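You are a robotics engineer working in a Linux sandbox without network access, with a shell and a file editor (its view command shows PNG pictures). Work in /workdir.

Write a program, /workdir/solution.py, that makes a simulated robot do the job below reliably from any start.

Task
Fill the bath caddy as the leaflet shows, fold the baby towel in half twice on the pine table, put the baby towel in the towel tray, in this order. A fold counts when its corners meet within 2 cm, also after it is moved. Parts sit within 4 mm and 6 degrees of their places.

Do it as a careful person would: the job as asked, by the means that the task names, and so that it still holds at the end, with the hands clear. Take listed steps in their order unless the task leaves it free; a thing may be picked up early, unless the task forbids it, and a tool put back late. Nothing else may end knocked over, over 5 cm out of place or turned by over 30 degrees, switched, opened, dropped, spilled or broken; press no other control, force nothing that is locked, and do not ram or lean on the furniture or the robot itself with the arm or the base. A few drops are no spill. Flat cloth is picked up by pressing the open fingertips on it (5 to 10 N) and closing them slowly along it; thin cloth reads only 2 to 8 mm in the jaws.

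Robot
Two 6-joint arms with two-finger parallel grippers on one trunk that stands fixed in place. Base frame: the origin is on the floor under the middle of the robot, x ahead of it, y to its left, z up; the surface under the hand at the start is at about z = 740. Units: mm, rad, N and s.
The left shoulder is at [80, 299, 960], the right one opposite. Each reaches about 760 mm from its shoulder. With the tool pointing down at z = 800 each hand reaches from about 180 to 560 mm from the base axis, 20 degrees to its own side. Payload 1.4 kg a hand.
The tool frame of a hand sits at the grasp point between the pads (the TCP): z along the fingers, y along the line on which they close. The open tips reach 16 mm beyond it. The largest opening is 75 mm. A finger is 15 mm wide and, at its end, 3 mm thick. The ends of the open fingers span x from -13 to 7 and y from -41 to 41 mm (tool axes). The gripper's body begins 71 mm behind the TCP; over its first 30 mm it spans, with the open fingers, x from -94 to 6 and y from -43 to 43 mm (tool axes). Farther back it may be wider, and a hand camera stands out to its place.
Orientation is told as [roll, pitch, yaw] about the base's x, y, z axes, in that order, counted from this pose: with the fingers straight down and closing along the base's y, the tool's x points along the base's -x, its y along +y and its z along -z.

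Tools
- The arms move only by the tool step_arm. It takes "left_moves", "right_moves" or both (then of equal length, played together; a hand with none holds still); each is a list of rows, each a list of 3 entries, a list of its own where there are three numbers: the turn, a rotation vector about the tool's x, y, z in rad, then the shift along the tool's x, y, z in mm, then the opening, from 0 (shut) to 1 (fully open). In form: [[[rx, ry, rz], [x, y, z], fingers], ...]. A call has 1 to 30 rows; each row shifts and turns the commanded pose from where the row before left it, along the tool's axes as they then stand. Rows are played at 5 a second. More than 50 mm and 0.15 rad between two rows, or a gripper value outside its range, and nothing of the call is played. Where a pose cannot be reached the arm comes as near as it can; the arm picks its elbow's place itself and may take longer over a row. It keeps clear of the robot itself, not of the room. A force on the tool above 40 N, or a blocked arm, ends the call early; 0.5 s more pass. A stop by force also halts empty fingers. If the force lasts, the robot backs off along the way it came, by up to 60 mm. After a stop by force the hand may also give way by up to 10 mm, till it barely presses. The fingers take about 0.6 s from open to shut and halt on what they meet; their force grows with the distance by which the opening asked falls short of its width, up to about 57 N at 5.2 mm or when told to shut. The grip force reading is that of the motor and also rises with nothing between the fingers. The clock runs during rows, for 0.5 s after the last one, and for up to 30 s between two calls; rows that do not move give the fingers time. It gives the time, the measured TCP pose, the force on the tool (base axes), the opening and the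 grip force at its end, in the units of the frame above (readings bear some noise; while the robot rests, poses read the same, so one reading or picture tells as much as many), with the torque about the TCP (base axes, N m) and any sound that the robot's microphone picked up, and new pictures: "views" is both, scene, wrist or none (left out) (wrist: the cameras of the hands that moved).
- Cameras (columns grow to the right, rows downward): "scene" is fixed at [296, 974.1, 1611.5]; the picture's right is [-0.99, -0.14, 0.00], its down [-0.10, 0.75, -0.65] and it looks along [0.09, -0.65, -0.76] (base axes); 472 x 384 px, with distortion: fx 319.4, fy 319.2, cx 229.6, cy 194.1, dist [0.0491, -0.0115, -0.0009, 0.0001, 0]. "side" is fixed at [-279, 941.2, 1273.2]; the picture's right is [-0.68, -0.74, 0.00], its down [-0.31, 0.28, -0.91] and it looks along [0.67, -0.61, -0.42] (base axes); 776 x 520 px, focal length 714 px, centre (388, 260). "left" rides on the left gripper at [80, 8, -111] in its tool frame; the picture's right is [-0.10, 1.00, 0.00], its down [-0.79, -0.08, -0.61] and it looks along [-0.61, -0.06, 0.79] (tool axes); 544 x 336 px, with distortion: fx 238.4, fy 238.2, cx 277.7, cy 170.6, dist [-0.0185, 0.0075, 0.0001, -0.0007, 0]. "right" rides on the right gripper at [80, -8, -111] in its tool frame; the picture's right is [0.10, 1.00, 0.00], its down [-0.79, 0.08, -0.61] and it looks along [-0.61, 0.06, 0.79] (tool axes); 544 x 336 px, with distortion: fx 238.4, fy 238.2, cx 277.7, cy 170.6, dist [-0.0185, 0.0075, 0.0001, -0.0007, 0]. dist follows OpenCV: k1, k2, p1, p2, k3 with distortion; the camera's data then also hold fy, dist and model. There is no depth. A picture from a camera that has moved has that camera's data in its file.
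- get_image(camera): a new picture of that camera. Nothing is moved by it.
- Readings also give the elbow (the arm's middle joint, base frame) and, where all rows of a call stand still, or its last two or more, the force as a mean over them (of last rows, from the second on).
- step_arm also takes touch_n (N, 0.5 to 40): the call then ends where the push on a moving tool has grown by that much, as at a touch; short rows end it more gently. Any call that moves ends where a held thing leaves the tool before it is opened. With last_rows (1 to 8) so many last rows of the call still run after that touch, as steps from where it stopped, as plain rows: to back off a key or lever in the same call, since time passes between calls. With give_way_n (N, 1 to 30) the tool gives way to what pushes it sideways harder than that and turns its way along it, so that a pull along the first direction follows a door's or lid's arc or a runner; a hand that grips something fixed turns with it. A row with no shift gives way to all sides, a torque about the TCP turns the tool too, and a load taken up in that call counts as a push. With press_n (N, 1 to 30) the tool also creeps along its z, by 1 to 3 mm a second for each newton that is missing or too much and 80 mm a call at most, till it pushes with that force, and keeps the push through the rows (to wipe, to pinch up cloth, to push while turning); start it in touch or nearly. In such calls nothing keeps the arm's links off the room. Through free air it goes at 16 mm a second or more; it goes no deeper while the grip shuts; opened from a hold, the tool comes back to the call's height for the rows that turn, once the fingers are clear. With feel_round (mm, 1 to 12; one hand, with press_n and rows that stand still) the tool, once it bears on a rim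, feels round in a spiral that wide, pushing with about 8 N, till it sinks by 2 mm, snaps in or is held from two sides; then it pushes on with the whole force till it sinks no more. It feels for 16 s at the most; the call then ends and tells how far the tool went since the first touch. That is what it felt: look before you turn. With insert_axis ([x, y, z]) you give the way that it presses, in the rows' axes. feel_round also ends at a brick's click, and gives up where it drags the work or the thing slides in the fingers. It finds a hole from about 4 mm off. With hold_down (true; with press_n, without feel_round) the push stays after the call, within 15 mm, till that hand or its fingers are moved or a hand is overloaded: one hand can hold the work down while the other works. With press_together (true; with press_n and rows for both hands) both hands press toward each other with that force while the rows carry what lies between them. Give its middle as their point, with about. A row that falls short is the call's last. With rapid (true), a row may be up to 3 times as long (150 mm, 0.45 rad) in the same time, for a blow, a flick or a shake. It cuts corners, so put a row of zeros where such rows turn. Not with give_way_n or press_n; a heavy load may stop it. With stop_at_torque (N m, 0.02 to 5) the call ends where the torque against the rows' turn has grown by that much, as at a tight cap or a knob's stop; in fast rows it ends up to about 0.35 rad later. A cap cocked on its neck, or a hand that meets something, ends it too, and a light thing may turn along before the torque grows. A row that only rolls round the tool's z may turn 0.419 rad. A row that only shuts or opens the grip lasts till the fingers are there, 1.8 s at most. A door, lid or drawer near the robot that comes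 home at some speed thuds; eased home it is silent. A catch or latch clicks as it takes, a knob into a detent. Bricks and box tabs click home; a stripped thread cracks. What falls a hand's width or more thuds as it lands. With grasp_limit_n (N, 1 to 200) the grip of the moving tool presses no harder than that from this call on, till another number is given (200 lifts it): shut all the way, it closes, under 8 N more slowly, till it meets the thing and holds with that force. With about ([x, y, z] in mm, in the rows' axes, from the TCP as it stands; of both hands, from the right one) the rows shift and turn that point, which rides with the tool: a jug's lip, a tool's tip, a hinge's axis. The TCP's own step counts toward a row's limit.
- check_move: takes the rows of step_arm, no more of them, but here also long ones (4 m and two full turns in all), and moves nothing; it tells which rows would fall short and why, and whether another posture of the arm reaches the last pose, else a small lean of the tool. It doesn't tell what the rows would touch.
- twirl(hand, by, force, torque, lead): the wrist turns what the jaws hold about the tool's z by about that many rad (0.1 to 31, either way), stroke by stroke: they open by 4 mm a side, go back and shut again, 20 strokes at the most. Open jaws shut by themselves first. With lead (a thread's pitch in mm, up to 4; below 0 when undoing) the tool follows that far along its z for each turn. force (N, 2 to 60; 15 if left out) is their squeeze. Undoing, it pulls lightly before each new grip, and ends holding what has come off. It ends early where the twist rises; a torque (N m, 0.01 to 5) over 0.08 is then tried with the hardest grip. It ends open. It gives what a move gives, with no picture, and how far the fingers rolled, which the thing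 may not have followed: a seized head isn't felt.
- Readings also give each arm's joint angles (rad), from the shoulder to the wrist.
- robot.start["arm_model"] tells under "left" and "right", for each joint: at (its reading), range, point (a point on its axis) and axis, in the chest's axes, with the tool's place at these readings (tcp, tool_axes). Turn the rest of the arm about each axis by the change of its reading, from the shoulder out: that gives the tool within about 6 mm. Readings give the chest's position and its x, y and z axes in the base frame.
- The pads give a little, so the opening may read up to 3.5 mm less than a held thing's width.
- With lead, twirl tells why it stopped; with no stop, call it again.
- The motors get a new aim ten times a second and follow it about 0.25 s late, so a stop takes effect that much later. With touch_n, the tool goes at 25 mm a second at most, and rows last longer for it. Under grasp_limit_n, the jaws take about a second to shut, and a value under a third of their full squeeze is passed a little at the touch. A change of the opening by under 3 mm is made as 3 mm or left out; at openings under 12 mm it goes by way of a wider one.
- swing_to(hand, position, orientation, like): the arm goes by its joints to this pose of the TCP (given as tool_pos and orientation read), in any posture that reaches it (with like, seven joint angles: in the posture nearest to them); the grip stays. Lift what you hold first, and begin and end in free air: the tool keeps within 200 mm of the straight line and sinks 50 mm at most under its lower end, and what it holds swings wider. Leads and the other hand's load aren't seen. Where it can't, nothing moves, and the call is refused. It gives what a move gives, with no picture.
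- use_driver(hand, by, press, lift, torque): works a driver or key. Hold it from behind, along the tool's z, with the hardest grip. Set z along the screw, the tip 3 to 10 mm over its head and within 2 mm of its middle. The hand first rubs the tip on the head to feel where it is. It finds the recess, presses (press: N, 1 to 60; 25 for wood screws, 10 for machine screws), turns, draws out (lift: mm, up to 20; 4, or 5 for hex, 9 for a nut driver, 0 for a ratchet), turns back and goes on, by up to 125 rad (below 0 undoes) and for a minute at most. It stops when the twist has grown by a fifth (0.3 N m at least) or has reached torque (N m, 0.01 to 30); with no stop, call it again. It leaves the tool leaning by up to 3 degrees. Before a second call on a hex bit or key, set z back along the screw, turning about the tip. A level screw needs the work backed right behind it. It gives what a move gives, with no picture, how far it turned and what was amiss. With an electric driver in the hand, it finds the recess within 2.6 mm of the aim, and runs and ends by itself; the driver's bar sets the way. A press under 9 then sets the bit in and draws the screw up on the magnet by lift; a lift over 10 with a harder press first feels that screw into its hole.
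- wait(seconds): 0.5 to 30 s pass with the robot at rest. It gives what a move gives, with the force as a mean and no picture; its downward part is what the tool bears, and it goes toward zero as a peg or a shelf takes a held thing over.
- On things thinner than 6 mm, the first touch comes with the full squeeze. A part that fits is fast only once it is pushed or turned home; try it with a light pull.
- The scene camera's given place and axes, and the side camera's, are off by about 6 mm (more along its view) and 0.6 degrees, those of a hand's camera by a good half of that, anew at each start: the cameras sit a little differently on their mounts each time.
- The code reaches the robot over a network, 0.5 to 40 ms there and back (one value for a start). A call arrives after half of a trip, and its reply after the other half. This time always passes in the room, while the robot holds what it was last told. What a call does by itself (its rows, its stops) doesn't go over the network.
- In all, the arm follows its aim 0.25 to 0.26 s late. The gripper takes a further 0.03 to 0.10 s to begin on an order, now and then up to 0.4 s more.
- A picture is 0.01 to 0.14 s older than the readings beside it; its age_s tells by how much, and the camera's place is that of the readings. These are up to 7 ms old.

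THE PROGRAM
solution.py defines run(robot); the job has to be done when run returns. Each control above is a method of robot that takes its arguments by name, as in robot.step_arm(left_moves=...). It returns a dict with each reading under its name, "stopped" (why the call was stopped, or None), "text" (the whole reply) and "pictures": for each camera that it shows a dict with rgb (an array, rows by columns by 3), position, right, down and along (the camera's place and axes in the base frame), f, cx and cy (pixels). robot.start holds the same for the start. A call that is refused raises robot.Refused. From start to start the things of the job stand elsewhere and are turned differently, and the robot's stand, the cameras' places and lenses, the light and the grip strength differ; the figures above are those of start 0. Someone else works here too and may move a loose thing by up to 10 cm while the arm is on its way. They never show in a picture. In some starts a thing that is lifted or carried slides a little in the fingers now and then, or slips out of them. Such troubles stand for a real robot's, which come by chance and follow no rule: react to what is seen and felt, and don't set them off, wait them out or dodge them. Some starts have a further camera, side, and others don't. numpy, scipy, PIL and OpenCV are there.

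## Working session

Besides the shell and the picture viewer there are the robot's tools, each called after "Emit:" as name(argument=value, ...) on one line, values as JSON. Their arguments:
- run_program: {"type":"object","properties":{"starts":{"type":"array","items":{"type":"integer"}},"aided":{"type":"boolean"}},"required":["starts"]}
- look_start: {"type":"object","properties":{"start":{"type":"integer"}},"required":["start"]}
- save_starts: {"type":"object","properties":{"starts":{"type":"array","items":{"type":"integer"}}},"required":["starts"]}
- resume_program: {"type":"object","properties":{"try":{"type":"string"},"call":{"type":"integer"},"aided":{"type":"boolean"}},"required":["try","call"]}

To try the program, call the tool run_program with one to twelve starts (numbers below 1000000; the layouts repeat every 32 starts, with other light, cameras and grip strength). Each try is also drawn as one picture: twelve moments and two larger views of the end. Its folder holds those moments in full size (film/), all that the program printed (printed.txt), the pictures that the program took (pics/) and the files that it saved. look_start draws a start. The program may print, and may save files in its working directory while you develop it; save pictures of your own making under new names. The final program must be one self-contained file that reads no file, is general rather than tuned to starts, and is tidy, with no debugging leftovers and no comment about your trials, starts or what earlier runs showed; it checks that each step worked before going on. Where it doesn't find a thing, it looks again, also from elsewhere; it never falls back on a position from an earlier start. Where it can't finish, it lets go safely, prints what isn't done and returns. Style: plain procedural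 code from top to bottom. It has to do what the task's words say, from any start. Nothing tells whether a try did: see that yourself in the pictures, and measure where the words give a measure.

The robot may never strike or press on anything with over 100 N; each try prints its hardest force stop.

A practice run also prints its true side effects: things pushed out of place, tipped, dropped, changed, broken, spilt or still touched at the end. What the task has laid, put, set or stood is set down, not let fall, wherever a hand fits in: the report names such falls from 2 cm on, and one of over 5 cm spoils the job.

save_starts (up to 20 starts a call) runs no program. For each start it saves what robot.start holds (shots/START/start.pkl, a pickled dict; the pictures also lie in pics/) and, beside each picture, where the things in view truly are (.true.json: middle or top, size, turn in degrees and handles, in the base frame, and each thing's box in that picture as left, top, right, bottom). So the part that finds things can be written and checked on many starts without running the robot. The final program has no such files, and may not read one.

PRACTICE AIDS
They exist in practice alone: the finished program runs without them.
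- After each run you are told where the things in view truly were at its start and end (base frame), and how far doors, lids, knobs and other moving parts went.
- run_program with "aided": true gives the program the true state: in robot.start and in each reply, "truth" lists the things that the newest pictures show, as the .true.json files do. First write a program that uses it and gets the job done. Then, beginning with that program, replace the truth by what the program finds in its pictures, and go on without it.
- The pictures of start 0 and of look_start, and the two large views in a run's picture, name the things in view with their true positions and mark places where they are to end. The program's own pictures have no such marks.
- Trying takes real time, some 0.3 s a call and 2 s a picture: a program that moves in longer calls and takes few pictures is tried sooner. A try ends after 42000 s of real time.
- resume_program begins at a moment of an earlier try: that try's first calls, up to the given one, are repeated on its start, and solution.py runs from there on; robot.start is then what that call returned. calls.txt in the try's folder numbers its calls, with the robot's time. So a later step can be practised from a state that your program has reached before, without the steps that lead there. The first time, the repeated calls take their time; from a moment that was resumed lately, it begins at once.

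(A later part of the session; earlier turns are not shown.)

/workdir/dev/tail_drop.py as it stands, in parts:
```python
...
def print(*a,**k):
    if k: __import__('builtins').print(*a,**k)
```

Emit:
run_program(starts=[1048,1049,1050,1051,1052,1053,1054,1055,1056,1057,1058,1059])

```text
start 1048: the program ran to its end; ended at 1200 s after 767 calls; force stops 0; side effects: none; picture: runs/142_start1048/film.png
truly, at the start (base frame, mm): bath caddy middle [471.0, 389.0, 760.0], turned -75.0 degrees; bath foam bottle middle [212.0, 707.0, 802.0], turned 10.0 degrees; shampoo bottle middle [280.0, 722.0, 799.0], turned -158.0 degrees; body milk bottle middle [518.0, 638.0, 794.0], turned -48.0 degrees; massage oil bottle middle [429.0, 638.0, 789.0], turned -19.0 degrees; caddy divider middle [334.0, 641.0, 769.0], turned -102.0 degrees; caddy divider middle [324.0, 590.0, 769.0], turned -102.0 degrees; baby soap middle [237.0, 528.0, 752.0], turned 1.0 degrees; cream jar middle [257.0, 401.0, 763.0], turned 110.0 degrees; little duck middle [304.0, 320.0, 764.0], turned -89.0 degrees; baby hairbrush middle [225.0, 230.0, 805.0], turned -74.0 degrees; bath thermometer middle [284.0, 249.0, 797.0], turned -74.0 degrees; baby towel middle [420.0, 58.0, 745.0], its own corners [[251.0, 187.0, 743.0], [252.0, -72.0, 743.0], [588.0, -49.0, 743.0], [590.0, 177.0, 743.0]], 95% lying open; pine table top [545.0, 200.0, 740.0], turned -90.0 degrees; towel tray top [394.0, -265.0, 744.0], turned -90.0 degrees; brush block middle [254.0, 241.0, 756.0], turned -74.0 degrees
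truly, at the end (base frame, mm): bath caddy middle [471.0, 389.0, 760.0], turned -75.0 degrees; bath foam bottle middle [485.0, 497.0, 808.0], turned -45.0 degrees; shampoo bottle middle [499.0, 441.0, 805.0], turned 98.0 degrees; body milk bottle middle [513.0, 388.0, 800.0], turned -13.0 degrees; massage oil bottle middle [528.0, 333.0, 795.0], turned -112.0 degrees; caddy divider middle [449.0, 361.0, 769.0], turned 105.0 degrees; caddy divider middle [429.0, 434.0, 769.0], turned -75.0 degrees; baby soap middle [418.0, 472.0, 758.0], turned 104.0 degrees; cream jar middle [439.0, 397.0, 769.0], turned 149.0 degrees; little duck middle [457.0, 326.0, 770.0], turned -72.0 degrees; baby hairbrush middle [467.0, 264.0, 806.0], turned -76.0 degrees; bath thermometer middle [538.0, 285.0, 798.0], turned -74.0 degrees; baby towel middle [393.0, -248.0, 756.0], its own corners [[459.0, -178.0, 754.0], [468.0, -177.0, 760.0], [472.0, -193.0, 768.0], [461.0, -179.0, 747.0]], 27% lying open; pine table top [545.0, 200.0, 740.0], turned -90.0 degrees; towel tray top [394.0, -265.0, 744.0], turned -90.0 degrees; brush block middle [262.0, 240.0, 756.0], turned -74.0 degrees
The caddy is filled, and the towel lies folded in the tray. Not done: nothing.

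start 1049: the program ran to its end; ended at 1412 s after 876 calls; force stops 0; side effects: none; picture: runs/142_start1049/film.png
truly, at the start (base frame, mm): bath caddy middle [460.0, 357.0, 760.0], turned -90.0 degrees; bath foam bottle middle [581.0, 558.0, 802.0], turned -120.0 degrees; shampoo bottle middle [576.0, 716.0, 799.0], turned 52.0 degrees; body milk bottle middle [488.0, 585.0, 794.0], turned -94.0 degrees; massage oil bottle middle [309.0, 473.0, 789.0], turned -41.0 degrees; caddy divider middle [315.0, 609.0, 769.0], turned -94.0 degrees; caddy divider middle [312.0, 557.0, 769.0], turned -94.0 degrees; baby soap middle [601.0, 391.0, 752.0], turned 79.0 degrees; cream jar middle [418.0, 559.0, 763.0], turned 146.0 degrees; little duck middle [319.0, 399.0, 764.0], turned 127.0 degrees; baby hairbrush middle [263.0, 208.0, 805.0], turned -88.0 degrees; bath thermometer middle [325.0, 213.0, 797.0], turned -88.0 degrees; baby towel middle [391.0, 52.0, 745.0], its own corners [[223.0, 182.0, 743.0], [222.0, -77.0, 743.0], [558.0, -57.0, 743.0], [562.0, 170.0, 743.0]], 96% lying open; pine table top [595.0, 200.0, 740.0], turned -90.0 degrees; towel tray top [354.0, -211.0, 744.0], turned -96.0 degrees; brush block middle [294.0, 212.0, 756.0], turned -88.0 degrees
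truly, at the end (base frame, mm): bath caddy middle [460.0, 357.0, 760.0], turned -90.0 degrees; bath foam bottle middle [502.0, 458.0, 808.0], turned -115.0 degrees; shampoo bottle middle [502.0, 402.0, 805.0], turned 59.0 degrees; body milk bottle middle [500.0, 347.0, 800.0], turned -29.0 degrees; massage oil bottle middle [501.0, 290.0, 795.0], turned -96.0 degrees; caddy divider middle [432.0, 336.0, 769.0], turned -90.0 degrees; caddy divider middle [431.0, 413.0, 769.0], turned -90.0 degrees; baby soap middle [432.0, 453.0, 758.0], turned 87.0 degrees; cream jar middle [432.0, 374.0, 769.0], turned 175.0 degrees; little duck middle [430.0, 297.0, 770.0], turned -88.0 degrees; baby hairbrush middle [424.0, 239.0, 806.0], turned -91.0 degrees; bath thermometer middle [498.0, 241.0, 798.0], turned -86.0 degrees; baby towel middle [350.0, -220.0, 755.0], its own corners [[425.0, -157.0, 753.0], [425.0, -156.0, 759.0], [427.0, -166.0, 770.0], [428.0, -158.0, 747.0]], 27% lying open; pine table top [595.0, 200.0, 740.0], turned -90.0 degrees; towel tray top [352.0, -237.0, 744.0], turned -96.0 degrees; brush block middle [298.0, 212.0, 756.0], turned -86.0 degrees
The caddy is filled, and the towel lies folded in the tray. Not done: nothing.

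start 1050: the program ran to its end; ended at 1249 s after 794 calls; force stops 0; side effects: none; picture: runs/142_start1050/film.png
truly, at the start (base frame, mm): bath caddy middle [461.0, 380.0, 760.0], turned -92.0 degrees; bath foam bottle middle [580.0, 413.0, 802.0], turned 55.0 degrees; shampoo bottle middle [230.0, 625.0, 799.0], turned -108.0 degrees; body milk bottle middle [423.0, 564.0, 794.0], turned 53.0 degrees; massage oil bottle middle [243.0, 767.0, 789.0], turned -127.0 degrees; caddy divider middle [378.0, 685.0, 769.0], turned -90.0 degrees; caddy divider middle [378.0, 633.0, 769.0], turned -90.0 degrees; baby soap middle [311.0, 541.0, 752.0], turned -128.0 degrees; cream jar middle [554.0, 668.0, 763.0], turned 103.0 degrees; little duck middle [269.0, 459.0, 764.0], turned -1.0 degrees; baby hairbrush middle [259.0, 353.0, 805.0], turned -119.0 degrees; bath thermometer middle [315.0, 326.0, 797.0], turned -118.0 degrees; baby towel middle [421.0, 116.0, 745.0], its own corners [[246.0, 236.0, 743.0], [260.0, -23.0, 743.0], [594.0, 17.0, 743.0], [584.0, 243.0, 743.0]], 95% lying open; pine table top [595.0, 250.0, 740.0], turned -90.0 degrees; towel tray top [490.0, -232.0, 744.0], turned -120.0 degrees; towel tray middle [490.0, -232.0, 754.0], turned -120.0 degrees
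truly, at the end (base frame, mm): bath caddy middle [461.0, 380.0, 760.0], turned -92.0 degrees; bath foam bottle middle [504.0, 480.0, 808.0], turned 62.0 degrees; shampoo bottle middle [503.0, 422.0, 805.0], turned 146.0 degrees; body milk bottle middle [501.0, 367.0, 800.0], turned -23.0 degrees; massage oil bottle middle [500.0, 311.0, 795.0], turned 92.0 degrees; caddy divider middle [433.0, 435.0, 769.0], turned -91.0 degrees; caddy divider middle [430.0, 359.0, 769.0], turned -92.0 degrees; baby soap middle [433.0, 472.0, 758.0], turned -91.0 degrees; cream jar middle [433.0, 397.0, 769.0], turned 164.0 degrees; little duck middle [430.0, 321.0, 770.0], turned -91.0 degrees; baby hairbrush middle [423.0, 261.0, 806.0], turned -91.0 degrees; bath thermometer middle [493.0, 262.0, 798.0], turned -154.0 degrees; baby towel middle [494.0, -217.0, 756.0], its own corners [[585.0, -186.0, 754.0], [593.0, -190.0, 760.0], [591.0, -204.0, 764.0], [589.0, -193.0, 747.0]], 28% lying open; pine table top [595.0, 250.0, 740.0], turned -90.0 degrees; towel tray top [490.0, -232.0, 744.0], turned -120.0 degrees; brush block middle [295.0, 339.0, 756.0], turned -118.0 degrees
The caddy is filled, and the towel lies folded in the tray. Not done: nothing.

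start 1051: the program ran to its end; ended at 1466 s after 905 calls; force stops 0; side effects: none; picture: runs/142_start1051/film.png
truly, at the start (base frame, mm): bath caddy middle [460.0, 344.0, 760.0], turned -90.0 degrees; bath foam bottle middle [459.0, 564.0, 802.0], turned 18.0 degrees; shampoo bottle middle [330.0, 473.0, 799.0], turned -13.0 degrees; body milk bottle middle [584.0, 474.0, 794.0], turned -154.0 degrees; massage oil bottle middle [397.0, 740.0, 789.0], turned -180.0 degrees; caddy divider middle [270.0, 591.0, 769.0], turned -69.0 degrees; caddy divider middle [288.0, 542.0, 769.0], turned -69.0 degrees; baby soap middle [542.0, 602.0, 752.0], turned 7.0 degrees; cream jar middle [331.0, 376.0, 763.0], turned -146.0 degrees; little duck middle [249.0, 345.0, 764.0], turned -153.0 degrees; baby hairbrush middle [267.0, 235.0, 805.0], turned -95.0 degrees; bath thermometer middle [329.0, 232.0, 797.0], turned -95.0 degrees; baby towel middle [395.0, 70.0, 745.0], its own corners [[222.0, 193.0, 743.0], [232.0, -66.0, 743.0], [567.0, -32.0, 743.0], [561.0, 195.0, 743.0]], 97% lying open; pine table top [595.0, 200.0, 740.0], turned -90.0 degrees; towel tray top [480.0, -247.0, 744.0], turned -78.0 degrees; slotted block middle [279.0, 567.0, 750.0], turned -69.0 degrees
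truly, at the end (base frame, mm): bath caddy middle [460.0, 344.0, 760.0], turned -90.0 degrees; bath foam bottle middle [501.0, 446.0, 808.0], turned 5.0 degrees; shampoo bottle middle [500.0, 388.0, 805.0], turned -89.0 degrees; body milk bottle middle [500.0, 333.0, 800.0], turned -86.0 degrees; massage oil bottle middle [502.0, 276.0, 795.0], turned 120.0 degrees; caddy divider middle [431.0, 399.0, 769.0], turned -90.0 degrees; caddy divider middle [431.0, 323.0, 769.0], turned -89.0 degrees; baby soap middle [431.0, 437.0, 758.0], turned 90.0 degrees; cream jar middle [430.0, 360.0, 769.0], turned -72.0 degrees; little duck middle [430.0, 284.0, 770.0], turned -89.0 degrees; baby hairbrush middle [426.0, 224.0, 806.0], turned -89.0 degrees; bath thermometer middle [498.0, 227.0, 798.0], turned -66.0 degrees; baby towel middle [468.0, -235.0, 756.0], its own corners [[514.0, -150.0, 753.0], [511.0, -149.0, 760.0], [521.0, -159.0, 775.0], [518.0, -150.0, 747.0]], 27% lying open; pine table top [595.0, 200.0, 740.0], turned -90.0 degrees; towel tray top [480.0, -247.0, 744.0], turned -78.0 degrees; brush block middle [306.0, 233.0, 756.0], turned -94.0 degrees
The caddy is filled, and the towel lies folded in the tray. Not done: nothing.

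start 1052: the program ran to its end; ended at 1308 s after 818 calls; force stops 0; side effects: none; picture: runs/142_start1052/film.png
truly, at the start (base frame, mm): bath caddy middle [468.0, 341.0, 760.0], turned -98.0 degrees; bath foam bottle middle [236.0, 372.0, 802.0], turned 175.0 degrees; shampoo bottle middle [548.0, 657.0, 799.0], turned -170.0 degrees; body milk bottle middle [384.0, 655.0, 794.0], turned 90.0 degrees; massage oil bottle middle [594.0, 375.0, 789.0], turned 36.0 degrees; caddy divider middle [283.0, 513.0, 769.0], turned -59.0 degrees; caddy divider middle [310.0, 468.0, 769.0], turned -59.0 degrees; baby soap middle [409.0, 570.0, 752.0], turned 123.0 degrees; cream jar middle [588.0, 537.0, 763.0], turned -4.0 degrees; little duck middle [300.0, 386.0, 764.0], turned 72.0 degrees; baby hairbrush middle [273.0, 200.0, 805.0], turned -78.0 degrees; bath thermometer middle [333.0, 216.0, 797.0], turned -78.0 degrees; baby towel middle [475.0, -8.0, 745.0], its own corners [[303.0, 117.0, 743.0], [310.0, -142.0, 743.0], [645.0, -112.0, 743.0], [642.0, 115.0, 743.0]], 97% lying open; pine table top [595.0, 150.0, 740.0], turned -90.0 degrees; towel tray top [457.0, -313.0, 744.0], turned -94.0 degrees; brush block middle [303.0, 210.0, 756.0], turned -78.0 degrees
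truly, at the end (base frame, mm): bath caddy middle [468.0, 341.0, 760.0], turned -98.0 degrees; bath foam bottle middle [523.0, 436.0, 808.0], turned -117.0 degrees; shampoo bottle middle [514.0, 380.0, 805.0], turned -165.0 degrees; body milk bottle middle [507.0, 324.0, 800.0], turned -24.0 degrees; massage oil bottle middle [500.0, 269.0, 795.0], turned 72.0 degrees; caddy divider middle [446.0, 400.0, 769.0], turned -98.0 degrees; caddy divider middle [436.0, 324.0, 769.0], turned -98.0 degrees; baby soap middle [452.0, 439.0, 758.0], turned -98.0 degrees; cream jar middle [442.0, 362.0, 769.0], turned 42.0 degrees; little duck middle [432.0, 286.0, 770.0], turned -99.0 degrees; baby hairbrush middle [418.0, 226.0, 806.0], turned -98.0 degrees; bath thermometer middle [489.0, 223.0, 798.0], turned -41.0 degrees; baby towel middle [451.0, -299.0, 756.0], its own corners [[522.0, -229.0, 756.0], [517.0, -228.0, 761.0], [522.0, -238.0, 765.0], [527.0, -231.0, 747.0]], 27% lying open; pine table top [595.0, 150.0, 740.0], turned -90.0 degrees; towel tray top [457.0, -313.0, 744.0], turned -94.0 degrees; slotted block middle [296.0, 491.0, 750.0], turned -59.0 degrees
The caddy is filled, and the towel lies folded in the tray. Not done: nothing.

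start 1053: the program ran to its end; ended at 1284 s after 831 calls; force stops 0; side effects: none; picture: runs/142_start1053/film.png
truly, at the start (base frame, mm): bath caddy middle [452.0, 295.0, 760.0], turned -88.0 degrees; bath foam bottle middle [469.0, 475.0, 802.0], turned -8.0 degrees; shampoo bottle middle [616.0, 458.0, 799.0], turned -132.0 degrees; body milk bottle middle [638.0, 267.0, 794.0], turned -15.0 degrees; massage oil bottle middle [412.0, 504.0, 789.0], turned -167.0 degrees; caddy divider middle [303.0, 502.0, 769.0], turned -82.0 degrees; caddy divider middle [310.0, 451.0, 769.0], turned -82.0 degrees; baby soap middle [230.0, 456.0, 752.0], turned -89.0 degrees; cream jar middle [366.0, 639.0, 763.0], turned 83.0 degrees; little duck middle [299.0, 296.0, 764.0], turned 78.0 degrees; baby hairbrush middle [256.0, 195.0, 805.0], turned -81.0 degrees; bath thermometer middle [317.0, 208.0, 797.0], turned -81.0 degrees; baby towel middle [426.0, -8.0, 745.0], its own corners [[263.0, 128.0, 743.0], [253.0, -131.0, 743.0], [589.0, -122.0, 743.0], [600.0, 104.0, 743.0]], 96% lying open; pine table top [595.0, 150.0, 740.0], turned -90.0 degrees; towel tray top [485.0, -285.0, 744.0], turned -117.0 degrees; slotted block middle [307.0, 477.0, 750.0], turned -82.0 degrees
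truly, at the end (base frame, mm): bath caddy middle [452.0, 295.0, 760.0], turned -88.0 degrees; bath foam bottle middle [489.0, 398.0, 808.0], turned -25.0 degrees; shampoo bottle middle [492.0, 342.0, 805.0], turned -94.0 degrees; body milk bottle middle [493.0, 286.0, 800.0], turned 30.0 degrees; massage oil bottle middle [496.0, 229.0, 795.0], turned 122.0 degrees; caddy divider middle [421.0, 349.0, 769.0], turned -87.0 degrees; caddy divider middle [423.0, 273.0, 769.0], turned -87.0 degrees; baby soap middle [420.0, 385.0, 758.0], turned -88.0 degrees; cream jar middle [422.0, 310.0, 769.0], turned 126.0 degrees; little duck middle [426.0, 235.0, 770.0], turned -87.0 degrees; baby hairbrush middle [421.0, 175.0, 806.0], turned -88.0 degrees; bath thermometer middle [495.0, 180.0, 798.0], turned -107.0 degrees; baby towel middle [484.0, -272.0, 756.0], its own corners [[566.0, -228.0, 753.0], [562.0, -224.0, 770.0], [570.0, -233.0, 767.0], [571.0, -231.0, 747.0]], 27% lying open; pine table top [595.0, 150.0, 740.0], turned -90.0 degrees; towel tray top [485.0, -285.0, 744.0], turned -117.0 degrees; slotted block middle [307.0, 476.0, 750.0], turned -82.0 degrees
While moving the cream jar: stopped in row 5 (left hand): the held thing left the tool; the commanded pose is now the measured one
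The caddy is filled, and the towel lies folded in the tray. Not done: nothing.

start 1054: the program ran to its end; ended at 1312 s after 818 calls; force stops 0; side effects: none; picture: runs/142_start1054/film.png
truly, at the start (base frame, mm): bath caddy middle [547.0, 278.0, 760.0], turned -90.0 degrees; bath foam bottle middle [741.0, 368.0, 802.0], turned -3.0 degrees; shampoo bottle middle [651.0, 606.0, 799.0], turned 52.0 degrees; body milk bottle middle [556.0, 579.0, 794.0], turned -13.0 degrees; massage oil bottle middle [302.0, 624.0, 789.0], turned -148.0 degrees; caddy divider middle [319.0, 497.0, 769.0], turned -71.0 degrees; caddy divider middle [336.0, 448.0, 769.0], turned -71.0 degrees; baby soap middle [547.0, 459.0, 752.0], turned 23.0 degrees; cream jar middle [404.0, 360.0, 763.0], turned 4.0 degrees; little duck middle [443.0, 488.0, 764.0], turned -135.0 degrees; baby hairbrush middle [312.0, 244.0, 805.0], turned -127.0 degrees; bath thermometer middle [363.0, 209.0, 797.0], turned -127.0 degrees; baby towel middle [480.0, 6.0, 745.0], its own corners [[298.0, 116.0, 743.0], [328.0, -142.0, 743.0], [659.0, -82.0, 743.0], [636.0, 143.0, 743.0]], 96% lying open; pine table top [645.0, 150.0, 740.0], turned -90.0 degrees; towel tray top [545.0, -323.0, 744.0], turned -98.0 degrees; slotted block middle [328.0, 472.0, 750.0], turned -71.0 degrees
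truly, at the end (base frame, mm): bath caddy middle [547.0, 278.0, 760.0], turned -90.0 degrees; bath foam bottle middle [586.0, 377.0, 808.0], turned 25.0 degrees; shampoo bottle middle [587.0, 323.0, 805.0], turned 74.0 degrees; body milk bottle middle [588.0, 267.0, 800.0], turned -1.0 degrees; massage oil bottle middle [588.0, 209.0, 795.0], turned 162.0 degrees; caddy divider middle [519.0, 256.0, 769.0], turned -90.0 degrees; caddy divider middle [519.0, 333.0, 769.0], turned -90.0 degrees; baby soap middle [520.0, 371.0, 758.0], turned 90.0 degrees; cream jar middle [519.0, 295.0, 769.0], turned -102.0 degrees; little duck middle [517.0, 218.0, 770.0], turned -91.0 degrees; baby hairbrush middle [512.0, 158.0, 806.0], turned -90.0 degrees; bath thermometer middle [584.0, 162.0, 798.0], turned -113.0 degrees; baby towel middle [547.0, -303.0, 756.0], its own corners [[628.0, -247.0, 754.0], [639.0, -248.0, 760.0], [631.0, -262.0, 766.0], [624.0, -254.0, 747.0]], 27% lying open; pine table top [645.0, 150.0, 740.0], turned -90.0 degrees; towel tray top [545.0, -323.0, 744.0], turned -98.0 degrees; slotted block middle [328.0, 472.0, 750.0], turned -70.0 degrees
The caddy is filled, and the towel lies folded in the tray. Not done: nothing.

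start 1055: the program ran to its end; ended at 1863 s after 1134 calls; force stops 0; side effects: none; picture: runs/142_start1055/film.png
truly, at the start (base frame, mm): bath caddy middle [509.0, 408.0, 760.0], turned -90.0 degrees; bath foam bottle middle [723.0, 521.0, 802.0], turned 11.0 degrees; shampoo bottle middle [512.0, 754.0, 799.0], turned -78.0 degrees; body milk bottle middle [631.0, 451.0, 794.0], turned 102.0 degrees; massage oil bottle middle [339.0, 673.0, 789.0], turned -131.0 degrees; caddy divider middle [443.0, 653.0, 769.0], turned -120.0 degrees; caddy divider middle [417.0, 607.0, 769.0], turned -120.0 degrees; baby soap middle [578.0, 628.0, 752.0], turned 126.0 degrees; cream jar middle [303.0, 498.0, 763.0], turned -23.0 degrees; little duck middle [382.0, 453.0, 764.0], turned -96.0 degrees; baby hairbrush middle [327.0, 341.0, 805.0], turned -98.0 degrees; bath thermometer middle [389.0, 334.0, 797.0], turned -98.0 degrees; baby towel middle [475.0, 118.0, 745.0], its own corners [[301.0, 240.0, 743.0], [313.0, -19.0, 743.0], [647.0, 18.0, 743.0], [640.0, 244.0, 743.0]], 95% lying open; pine table top [645.0, 250.0, 740.0], turned -90.0 degrees; towel tray top [560.0, -205.0, 744.0], turned -59.0 degrees; brush block middle [358.0, 339.0, 756.0], turned -98.0 degrees
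truly, at the end (base frame, mm): bath caddy middle [509.0, 408.0, 760.0], turned -90.0 degrees; bath foam bottle middle [548.0, 508.0, 808.0], turned 22.0 degrees; shampoo bottle middle [550.0, 454.0, 805.0], turned -65.0 degrees; body milk bottle middle [549.0, 396.0, 800.0], turned 159.0 degrees; massage oil bottle middle [550.0, 340.0, 795.0], turned 112.0 degrees; caddy divider middle [480.0, 463.0, 769.0], turned -90.0 degrees; caddy divider middle [481.0, 387.0, 769.0], turned -89.0 degrees; baby soap middle [479.0, 498.0, 758.0], turned 86.0 degrees; cream jar middle [479.0, 426.0, 769.0], turned 19.0 degrees; little duck middle [481.0, 350.0, 770.0], turned -90.0 degrees; baby hairbrush middle [475.0, 289.0, 806.0], turned -90.0 degrees; bath thermometer middle [547.0, 291.0, 798.0], turned -110.0 degrees; baby towel middle [383.0, 8.0, 754.0], its own corners [[456.0, 67.0, 748.0], [449.0, 96.0, 751.0], [445.0, 82.0, 759.0], [459.0, 61.0, 743.0]], 27% lying open; pine table top [645.0, 250.0, 740.0], turned -90.0 degrees; towel tray top [560.0, -205.0, 744.0], turned -59.0 degrees; brush block middle [363.0, 338.0, 756.0], turned -98.0 degrees
While moving the soap: it slipped out of the fingers
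While handling the towel: the towel's edge was not caught
While handling the towel: the towel is not where it was
While handling the towel: the towel is not where it was
While handling the towel: the towel is not where it was
While handling the towel: the towel is not where it was
While handling the towel: the towel is not where it was
While handling the towel: the towel is not where it was
While handling the towel: the towel is not where it was
While handling the towel: the towel is not where it was
While handling the towel: the towel is not where it was
Stopped, because the towel could not be brought any further. Not done: the towel is not in the tray.

start 1056: the program ran to its end; ended at 1482 s after 900 calls; force stops 0; side effects: none; picture: runs/142_start1056/film.png
truly, at the start (base frame, mm): bath caddy middle [535.0, 350.0, 760.0], turned -96.0 degrees; bath foam bottle middle [329.0, 742.0, 802.0], turned -82.0 degrees; shampoo bottle middle [398.0, 497.0, 799.0], turned 45.0 degrees; body milk bottle middle [586.0, 595.0, 794.0], turned -105.0 degrees; massage oil bottle middle [407.0, 654.0, 789.0], turned -15.0 degrees; caddy divider middle [275.0, 595.0, 769.0], turned -67.0 degrees; caddy divider middle [296.0, 547.0, 769.0], turned -67.0 degrees; baby soap middle [467.0, 604.0, 752.0], turned -3.0 degrees; cream jar middle [325.0, 388.0, 763.0], turned 55.0 degrees; little duck middle [311.0, 294.0, 764.0], turned -144.0 degrees; baby hairbrush middle [286.0, 206.0, 805.0], turned -85.0 degrees; bath thermometer middle [348.0, 215.0, 797.0], turned -85.0 degrees; baby towel middle [433.0, 47.0, 745.0], its own corners [[263.0, 175.0, 743.0], [266.0, -84.0, 743.0], [602.0, -59.0, 743.0], [602.0, 167.0, 743.0]], 95% lying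 open; pine table top [595.0, 200.0, 740.0], turned -90.0 degrees; towel tray top [487.0, -239.0, 744.0], turned -77.0 degrees; slotted block middle [286.0, 571.0, 750.0], turned -67.0 degrees
truly, at the end (base frame, mm): bath caddy middle [535.0, 350.0, 760.0], turned -96.0 degrees; bath foam bottle middle [587.0, 446.0, 808.0], turned -139.0 degrees; shampoo bottle middle [581.0, 391.0, 805.0], turned 82.0 degrees; body milk bottle middle [575.0, 336.0, 800.0], turned -90.0 degrees; massage oil bottle middle [569.0, 280.0, 795.0], turned -12.0 degrees; caddy divider middle [511.0, 408.0, 769.0], turned -96.0 degrees; caddy divider middle [504.0, 333.0, 769.0], turned -95.0 degrees; baby soap middle [516.0, 445.0, 758.0], turned 84.0 degrees; cream jar middle [509.0, 370.0, 769.0], turned 125.0 degrees; little duck middle [501.0, 295.0, 770.0], turned -96.0 degrees; baby hairbrush middle [488.0, 236.0, 806.0], turned -97.0 degrees; bath thermometer middle [559.0, 231.0, 798.0], turned -75.0 degrees; baby towel middle [477.0, -225.0, 756.0], its own corners [[524.0, -141.0, 753.0], [533.0, -138.0, 759.0], [533.0, -151.0, 767.0], [528.0, -143.0, 747.0]], 27% lying open; pine table top [595.0, 200.0, 740.0], turned -90.0 degrees; towel tray top [487.0, -239.0, 744.0], turned -77.0 degrees; brush block middle [323.0, 210.0, 756.0], turned -83.0 degrees
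The caddy is filled, and the towel lies folded in the tray. Not done: nothing.

start 1057: the program ran to its end; ended at 1615 s after 976 calls; force stops 1, the hardest at 40 N; side effects: none; picture: runs/142_start1057/film.png
truly, at the start (base frame, mm): bath caddy middle [515.0, 324.0, 760.0], turned -81.0 degrees; bath foam bottle middle [493.0, 675.0, 802.0], turned 38.0 degrees; shampoo bottle middle [398.0, 644.0, 799.0], turned 143.0 degrees; body milk bottle middle [370.0, 428.0, 794.0], turned -31.0 degrees; massage oil bottle middle [635.0, 515.0, 789.0], turned -174.0 degrees; caddy divider middle [264.0, 499.0, 769.0], turned -57.0 degrees; caddy divider middle [292.0, 456.0, 769.0], turned -57.0 degrees; baby soap middle [316.0, 587.0, 752.0], turned 131.0 degrees; cream jar middle [560.0, 583.0, 763.0], turned -170.0 degrees; little duck middle [320.0, 318.0, 764.0], turned 78.0 degrees; baby hairbrush middle [310.0, 212.0, 805.0], turned -81.0 degrees; bath thermometer middle [371.0, 225.0, 797.0], turned -81.0 degrees; baby towel middle [442.0, 63.0, 745.0], its own corners [[269.0, 186.0, 743.0], [280.0, -73.0, 743.0], [615.0, -36.0, 743.0], [604.0, 191.0, 743.0]], 96% lying open; pine table top [595.0, 200.0, 740.0], turned -90.0 degrees; towel tray top [474.0, -237.0, 744.0], turned -87.0 degrees; slotted block middle [278.0, 478.0, 750.0], turned -57.0 degrees
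truly, at the end (base frame, mm): bath caddy middle [516.0, 329.0, 760.0], turned -82.0 degrees; bath foam bottle middle [543.0, 435.0, 808.0], turned 18.0 degrees; shampoo bottle middle [551.0, 380.0, 805.0], turned 160.0 degrees; body milk bottle middle [558.0, 324.0, 800.0], turned 15.0 degrees; massage oil bottle middle [565.0, 268.0, 795.0], turned -157.0 degrees; caddy divider middle [491.0, 304.0, 769.0], turned -82.0 degrees; caddy divider middle [480.0, 380.0, 769.0], turned -82.0 degrees; baby soap middle [474.0, 420.0, 758.0], turned -82.0 degrees; cream jar middle [485.0, 342.0, 769.0], turned 102.0 degrees; little duck middle [495.0, 266.0, 770.0], turned -84.0 degrees; baby hairbrush middle [497.0, 206.0, 806.0], turned -83.0 degrees; bath thermometer middle [568.0, 218.0, 798.0], turned -58.0 degrees; baby towel middle [469.0, -226.0, 755.0], its own corners [[528.0, -146.0, 756.0], [525.0, -145.0, 761.0], [538.0, -160.0, 764.0], [532.0, -147.0, 747.0]], 27% lying open; pine table top [595.0, 200.0, 740.0], turned -90.0 degrees; towel tray top [474.0, -237.0, 744.0], turned -87.0 degrees; slotted block middle [279.0, 477.0, 750.0], turned -58.0 degrees
While handling the towel: the cloth was not pinched up
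While handling the towel: the arms fell short of their goal
While handling the towel: the cloth was not pinched up
While handling the towel: the arms fell short of their goal
While handling the towel: stopped in row 10 (left hand): the force on the tool passed its limit at 40 N (the readings are from after the stop); the commanded pose is now the measured one
The caddy is filled, and the towel lies folded in the tray. Not done: nothing.

start 1058: the program ran to its end; ended at 1278 s after 804 calls; force stops 0; side effects: none; picture: runs/142_start1058/film.png
truly, at the start (base frame, mm): bath caddy middle [464.0, 318.0, 760.0], turned -92.0 degrees; bath foam bottle middle [516.0, 555.0, 802.0], turned -66.0 degrees; shampoo bottle middle [469.0, 700.0, 799.0], turned 146.0 degrees; body milk bottle middle [608.0, 455.0, 794.0], turned -162.0 degrees; massage oil bottle middle [320.0, 694.0, 789.0], turned 178.0 degrees; caddy divider middle [361.0, 597.0, 769.0], turned -87.0 degrees; caddy divider middle [364.0, 545.0, 769.0], turned -87.0 degrees; baby soap middle [285.0, 625.0, 752.0], turned -90.0 degrees; cream jar middle [309.0, 470.0, 763.0], turned -91.0 degrees; little duck middle [300.0, 370.0, 764.0], turned 152.0 degrees; baby hairbrush middle [275.0, 222.0, 805.0], turned -104.0 degrees; bath thermometer middle [336.0, 210.0, 797.0], turned -104.0 degrees; baby towel middle [433.0, 31.0, 745.0], its own corners [[263.0, 159.0, 743.0], [266.0, -101.0, 743.0], [602.0, -75.0, 743.0], [602.0, 152.0, 743.0]], 94% lying open; pine table top [595.0, 200.0, 740.0], turned -90.0 degrees; towel tray top [483.0, -239.0, 744.0], turned -100.0 degrees; brush block middle [306.0, 217.0, 756.0], turned -104.0 degrees
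truly, at the end (base frame, mm): bath caddy middle [464.0, 318.0, 760.0], turned -92.0 degrees; bath foam bottle middle [509.0, 418.0, 808.0], turned -77.0 degrees; shampoo bottle middle [505.0, 362.0, 805.0], turned 159.0 degrees; body milk bottle middle [503.0, 305.0, 800.0], turned -114.0 degrees; massage oil bottle middle [502.0, 249.0, 795.0], turned 72.0 degrees; caddy divider middle [436.0, 374.0, 769.0], turned -92.0 degrees; caddy divider middle [434.0, 298.0, 769.0], turned -92.0 degrees; baby soap middle [439.0, 412.0, 758.0], turned -92.0 degrees; cream jar middle [435.0, 336.0, 769.0], turned -35.0 degrees; little duck middle [432.0, 262.0, 770.0], turned -90.0 degrees; baby hairbrush middle [425.0, 200.0, 806.0], turned -93.0 degrees; bath thermometer middle [497.0, 200.0, 798.0], turned -78.0 degrees; baby towel middle [479.0, -247.0, 755.0], its own corners [[558.0, -188.0, 755.0], [554.0, -184.0, 758.0], [560.0, -202.0, 766.0], [559.0, -187.0, 747.0]], 27% lying open; pine table top [595.0, 200.0, 740.0], turned -90.0 degrees; towel tray top [480.0, -261.0, 744.0], turned -100.0 degrees; brush block middle [311.0, 215.0, 756.0], turned -103.0 degrees
The caddy is filled, and the towel lies folded in the tray. Not done: nothing.

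start 1059: the program ran to its end; ended at 1223 s after 791 calls; force stops 0; side effects: none; picture: runs/142_start1059/film.png
truly, at the start (base frame, mm): bath caddy middle [525.0, 221.0, 760.0], turned -88.0 degrees; bath foam bottle middle [228.0, 512.0, 802.0], turned 176.0 degrees; shampoo bottle middle [561.0, 429.0, 799.0], turned -72.0 degrees; body milk bottle middle [395.0, 593.0, 794.0], turned 116.0 degrees; massage oil bottle middle [314.0, 379.0, 789.0], turned 35.0 degrees; caddy divider middle [341.0, 504.0, 769.0], turned -97.0 degrees; caddy divider middle [335.0, 453.0, 769.0], turned -97.0 degrees; baby soap middle [361.0, 318.0, 752.0], turned -180.0 degrees; cream jar middle [604.0, 506.0, 763.0], turned 50.0 degrees; little duck middle [446.0, 480.0, 764.0], turned 122.0 degrees; baby hairbrush middle [338.0, 252.0, 805.0], turned -92.0 degrees; bath thermometer middle [400.0, 252.0, 797.0], turned -92.0 degrees; baby towel middle [435.0, -43.0, 745.0], its own corners [[257.0, 74.0, 743.0], [277.0, -184.0, 743.0], [610.0, -137.0, 743.0], [596.0, 87.0, 746.0]], 96% lying open; pine table top [595.0, 100.0, 740.0], turned -90.0 degrees; towel tray top [447.0, -371.0, 744.0], turned -53.0 degrees; slotted block middle [338.0, 479.0, 750.0], turned -97.0 degrees
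truly, at the end (base frame, mm): bath caddy middle [525.0, 221.0, 760.0], turned -88.0 degrees; bath foam bottle middle [562.0, 323.0, 808.0], turned 96.0 degrees; shampoo bottle middle [564.0, 268.0, 805.0], turned -51.0 degrees; body milk bottle middle [565.0, 210.0, 800.0], turned 108.0 degrees; massage oil bottle middle [568.0, 154.0, 795.0], turned -55.0 degrees; caddy divider middle [493.0, 275.0, 769.0], turned -88.0 degrees; caddy divider middle [496.0, 199.0, 769.0], turned -88.0 degrees; baby soap middle [494.0, 314.0, 758.0], turned -89.0 degrees; cream jar middle [496.0, 236.0, 769.0], turned -23.0 degrees; little duck middle [499.0, 160.0, 770.0], turned -88.0 degrees; baby hairbrush middle [494.0, 100.0, 806.0], turned -89.0 degrees; bath thermometer middle [566.0, 105.0, 798.0], turned -74.0 degrees; baby towel middle [436.0, -358.0, 755.0], its own corners [[449.0, -261.0, 755.0], [452.0, -257.0, 761.0], [458.0, -268.0, 765.0], [452.0, -263.0, 747.0]], 27% lying open; pine table top [595.0, 100.0, 740.0], turned -90.0 degrees; towel tray top [447.0, -371.0, 744.0], turned -53.0 degrees; brush block middle [369.0, 255.0, 756.0], turned -91.0 degrees
The caddy is filled, and the towel lies folded in the tray. Not done: nothing.
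```

```bash
cd /workdir/tmp; cat > uc.py <<'P'
# uc.py < lines: start cx cy cyaw | foam sham milk oil (x y each) | div x y yaw, div x y yaw | soap x y yaw | jar x y | duck x y yaw | brush x y yaw | therm x y | 4 corners xyz
import sys,numpy as np
for l in sys.stdin:
    v=np.array(l.replace('|',' ').split(),float)
    if not len(v): continue
    s,c,a=int(v[0]),v[1:3],np.radians(v[3]);R=np.array([[np.cos(a),-np.sin(a)],[np.sin(a),np.cos(a)]]);k=4;out=[];worst=0;wy=0
    for n,pl,hasyaw in [('foam',[(-101,40)],0),('sham',[(-45,40)],0),('milk',[(11,40)],0),('oil',[(67,40)],0),('div',[(-55,-29),(21,-29)],1),('div',[(-55,-29),(21,-29)],1),('soap',[(-93,-29)],1),('jar',[(-17,-29)],0),('duck',[(59,-29)],1),('brush',[(119,-35)],1),('therm',[(116,37)],0)]:
        p=(v[k:k+2]-c)@R;e=min(np.linalg.norm(p-q) for q in pl);y=abs((v[k+2]-v[3]+90)%180-90) if hasyaw else 0;k+=2+hasyaw
        worst=max(worst,e);wy=max(wy,y)
        if e>2.8 or y>3: out.append('%s %.1f/%d'%(n,e,y))
    C=v[k:].reshape(4,3)
    print(s,'parts worst %.1f mm %d deg'%(worst,wy),out,'corners xy %.1f 3d %.1f'%(max(np.linalg.norm((p-q)[:2]) for p in C for q in C),max(np.linalg.norm((p-q)) for p in C for q in C)))
P
python3 uc.py <<'E'
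1048 471 389 -75 485 497 499 441 513 388 528 333 449 361 105 429 434 -75 418 472 104 439 397 457 326 -72 467 264 -76 538 285 459 -178 754 468 -177 760 472 -193 768 461 -179 747
1049 460 357 -90 502 458 502 402 500 347 501 290 432 336 -90 431 413 -90 432 453 87 432 374 430 297 -88 424 239 -91 498 241 425 -157 753 425 -156 759 427 -166 770 428 -158 747
1050 461 380 -92 504 480 503 422 501 367 500 311 433 435 -91 430 359 -92 433 472 -91 433 397 430 321 -91 423 261 -91 493 262 585 -186 754 593 -190 760 591 -204 764 589 -193 747
1051 460 344 -90 501 446 500 388 500 333 502 276 431 399 -90 431 323 -89 431 437 90 430 360 430 284 -89 426 224 -89 498 227 514 -150 753 511 -149 760 521 -159 775 518 -150 747
1052 468 341 -98 523 436 514 380 507 324 500 269 446 400 -98 436 324 -98 452 439 -98 442 362 432 286 -99 418 226 -98 489 223 522 -229 756 517 -228 761 522 -238 765 527 -231 747
1053 452 295 -88 489 398 492 342 493 286 496 229 421 349 -87 423 273 -87 420 385 -88 422 310 426 235 -87 421 175 -88 495 180 566 -228 753 562 -224 770 570 -233 767 571 -231 747
1054 547 278 -90 586 377 587 323 588 267 588 209 519 256 -90 519 333 -90 520 371 90 519 295 517 218 -91 512 158 -90 584 162 628 -247 754 639 -248 760 631 -262 766 624 -254 747
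1055 509 408 -90 548 508 550 454 549 396 550 340 480 463 -90 481 387 -89 479 498 86 479 426 481 350 -90 475 289 -90 547 291 456 67 748 449 96 751 445 82 759 459 61 743
1056 535 350 -96 587 446 581 391 575 336 569 280 511 408 -96 504 333 -95 516 445 84 509 370 501 295 -96 488 236 -97 559 231 524 -141 753 533 -138 759 533 -151 767 528 -143 747
1057 516 329 -82 543 435 551 380 558 324 565 268 491 304 -82 480 380 -82 474 420 -82 485 342 495 266 -84 497 206 -83 568 218 528 -146 756 525 -145 761 538 -160 764 532 -147 747
1058 464 318 -92 509 418 505 362 503 305 502 249 436 374 -92 434 298 -92 439 412 -92 435 336 432 262 -90 425 200 -93 497 200 558 -188 755 554 -184 758 560 -202 766 559 -187 747
1059 525 221 -88 562 323 564 268 565 210 568 154 493 275 -88 496 199 -88 494 314 -89 496 236 499 160 -88 494 100 -89 566 105 449 -261 755 452 -257 761 458 -268 765 452 -263 747
E
cd /workdir; ls runs/142_start1055/pics | tail -50 | tr '\n' ' '
```

```text
1048 parts worst 2.1 mm 3 deg [] corners xy 19.8 3d 27.5
1049 parts worst 3.2 mm 3 deg ['soap 3.2/3'] corners xy 10.2 3d 24.4
1050 parts worst 3.0 mm 1 deg ['soap 3.0/1'] corners xy 19.0 3d 21.4
1051 parts worst 2.2 mm 1 deg [] corners xy 14.1 3d 29.6
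1052 parts worst 2.4 mm 1 deg [] corners xy 11.2 3d 19.9
1053 parts worst 2.0 mm 1 deg [] corners xy 12.0 3d 25.7
1054 parts worst 2.2 mm 1 deg [] corners xy 16.2 3d 21.8
1055 parts worst 3.2 mm 4 deg ['soap 3.2/4'] corners xy 36.4 3d 37.3
1056 parts worst 1.8 mm 1 deg [] corners xy 13.5 3d 22.1
1057 parts worst 3.0 mm 2 deg ['soap 3.0/0'] corners xy 19.8 3d 22.2
1058 parts worst 2.2 mm 2 deg [] corners xy 19.0 3d 24.2
1059 parts worst 1.6 mm 1 deg [] corners xy 12.5 3d 19.6
874_right.json 874_right.png 880_right.json 880_right.png 886_right.json 886_right.png 895_left.json 895_left.png 900_right.json 900_right.png 904_left.json 904_left.png 908_right.json 908_right.png 912_right.json 912_right.png 918_right.json 918_right.png 925_right.json 925_right.png 929_left.json 929_left.png 933_right.json 933_right.png 937_left.json 937_left.png 941_right.json 941_right.png 945_right.json 945_right.png 952_right.json 952_right.png 959_right.json 959_right.png 963_left.json 963_left.png 967_right.json 967_right.png 971_left.json 971_left.png 975_right.json 975_right.png 979_right.json 979_right.png 985_right.json 985_right.png 992_right.json 992_right.png 996_left.json 996_left.png 
```

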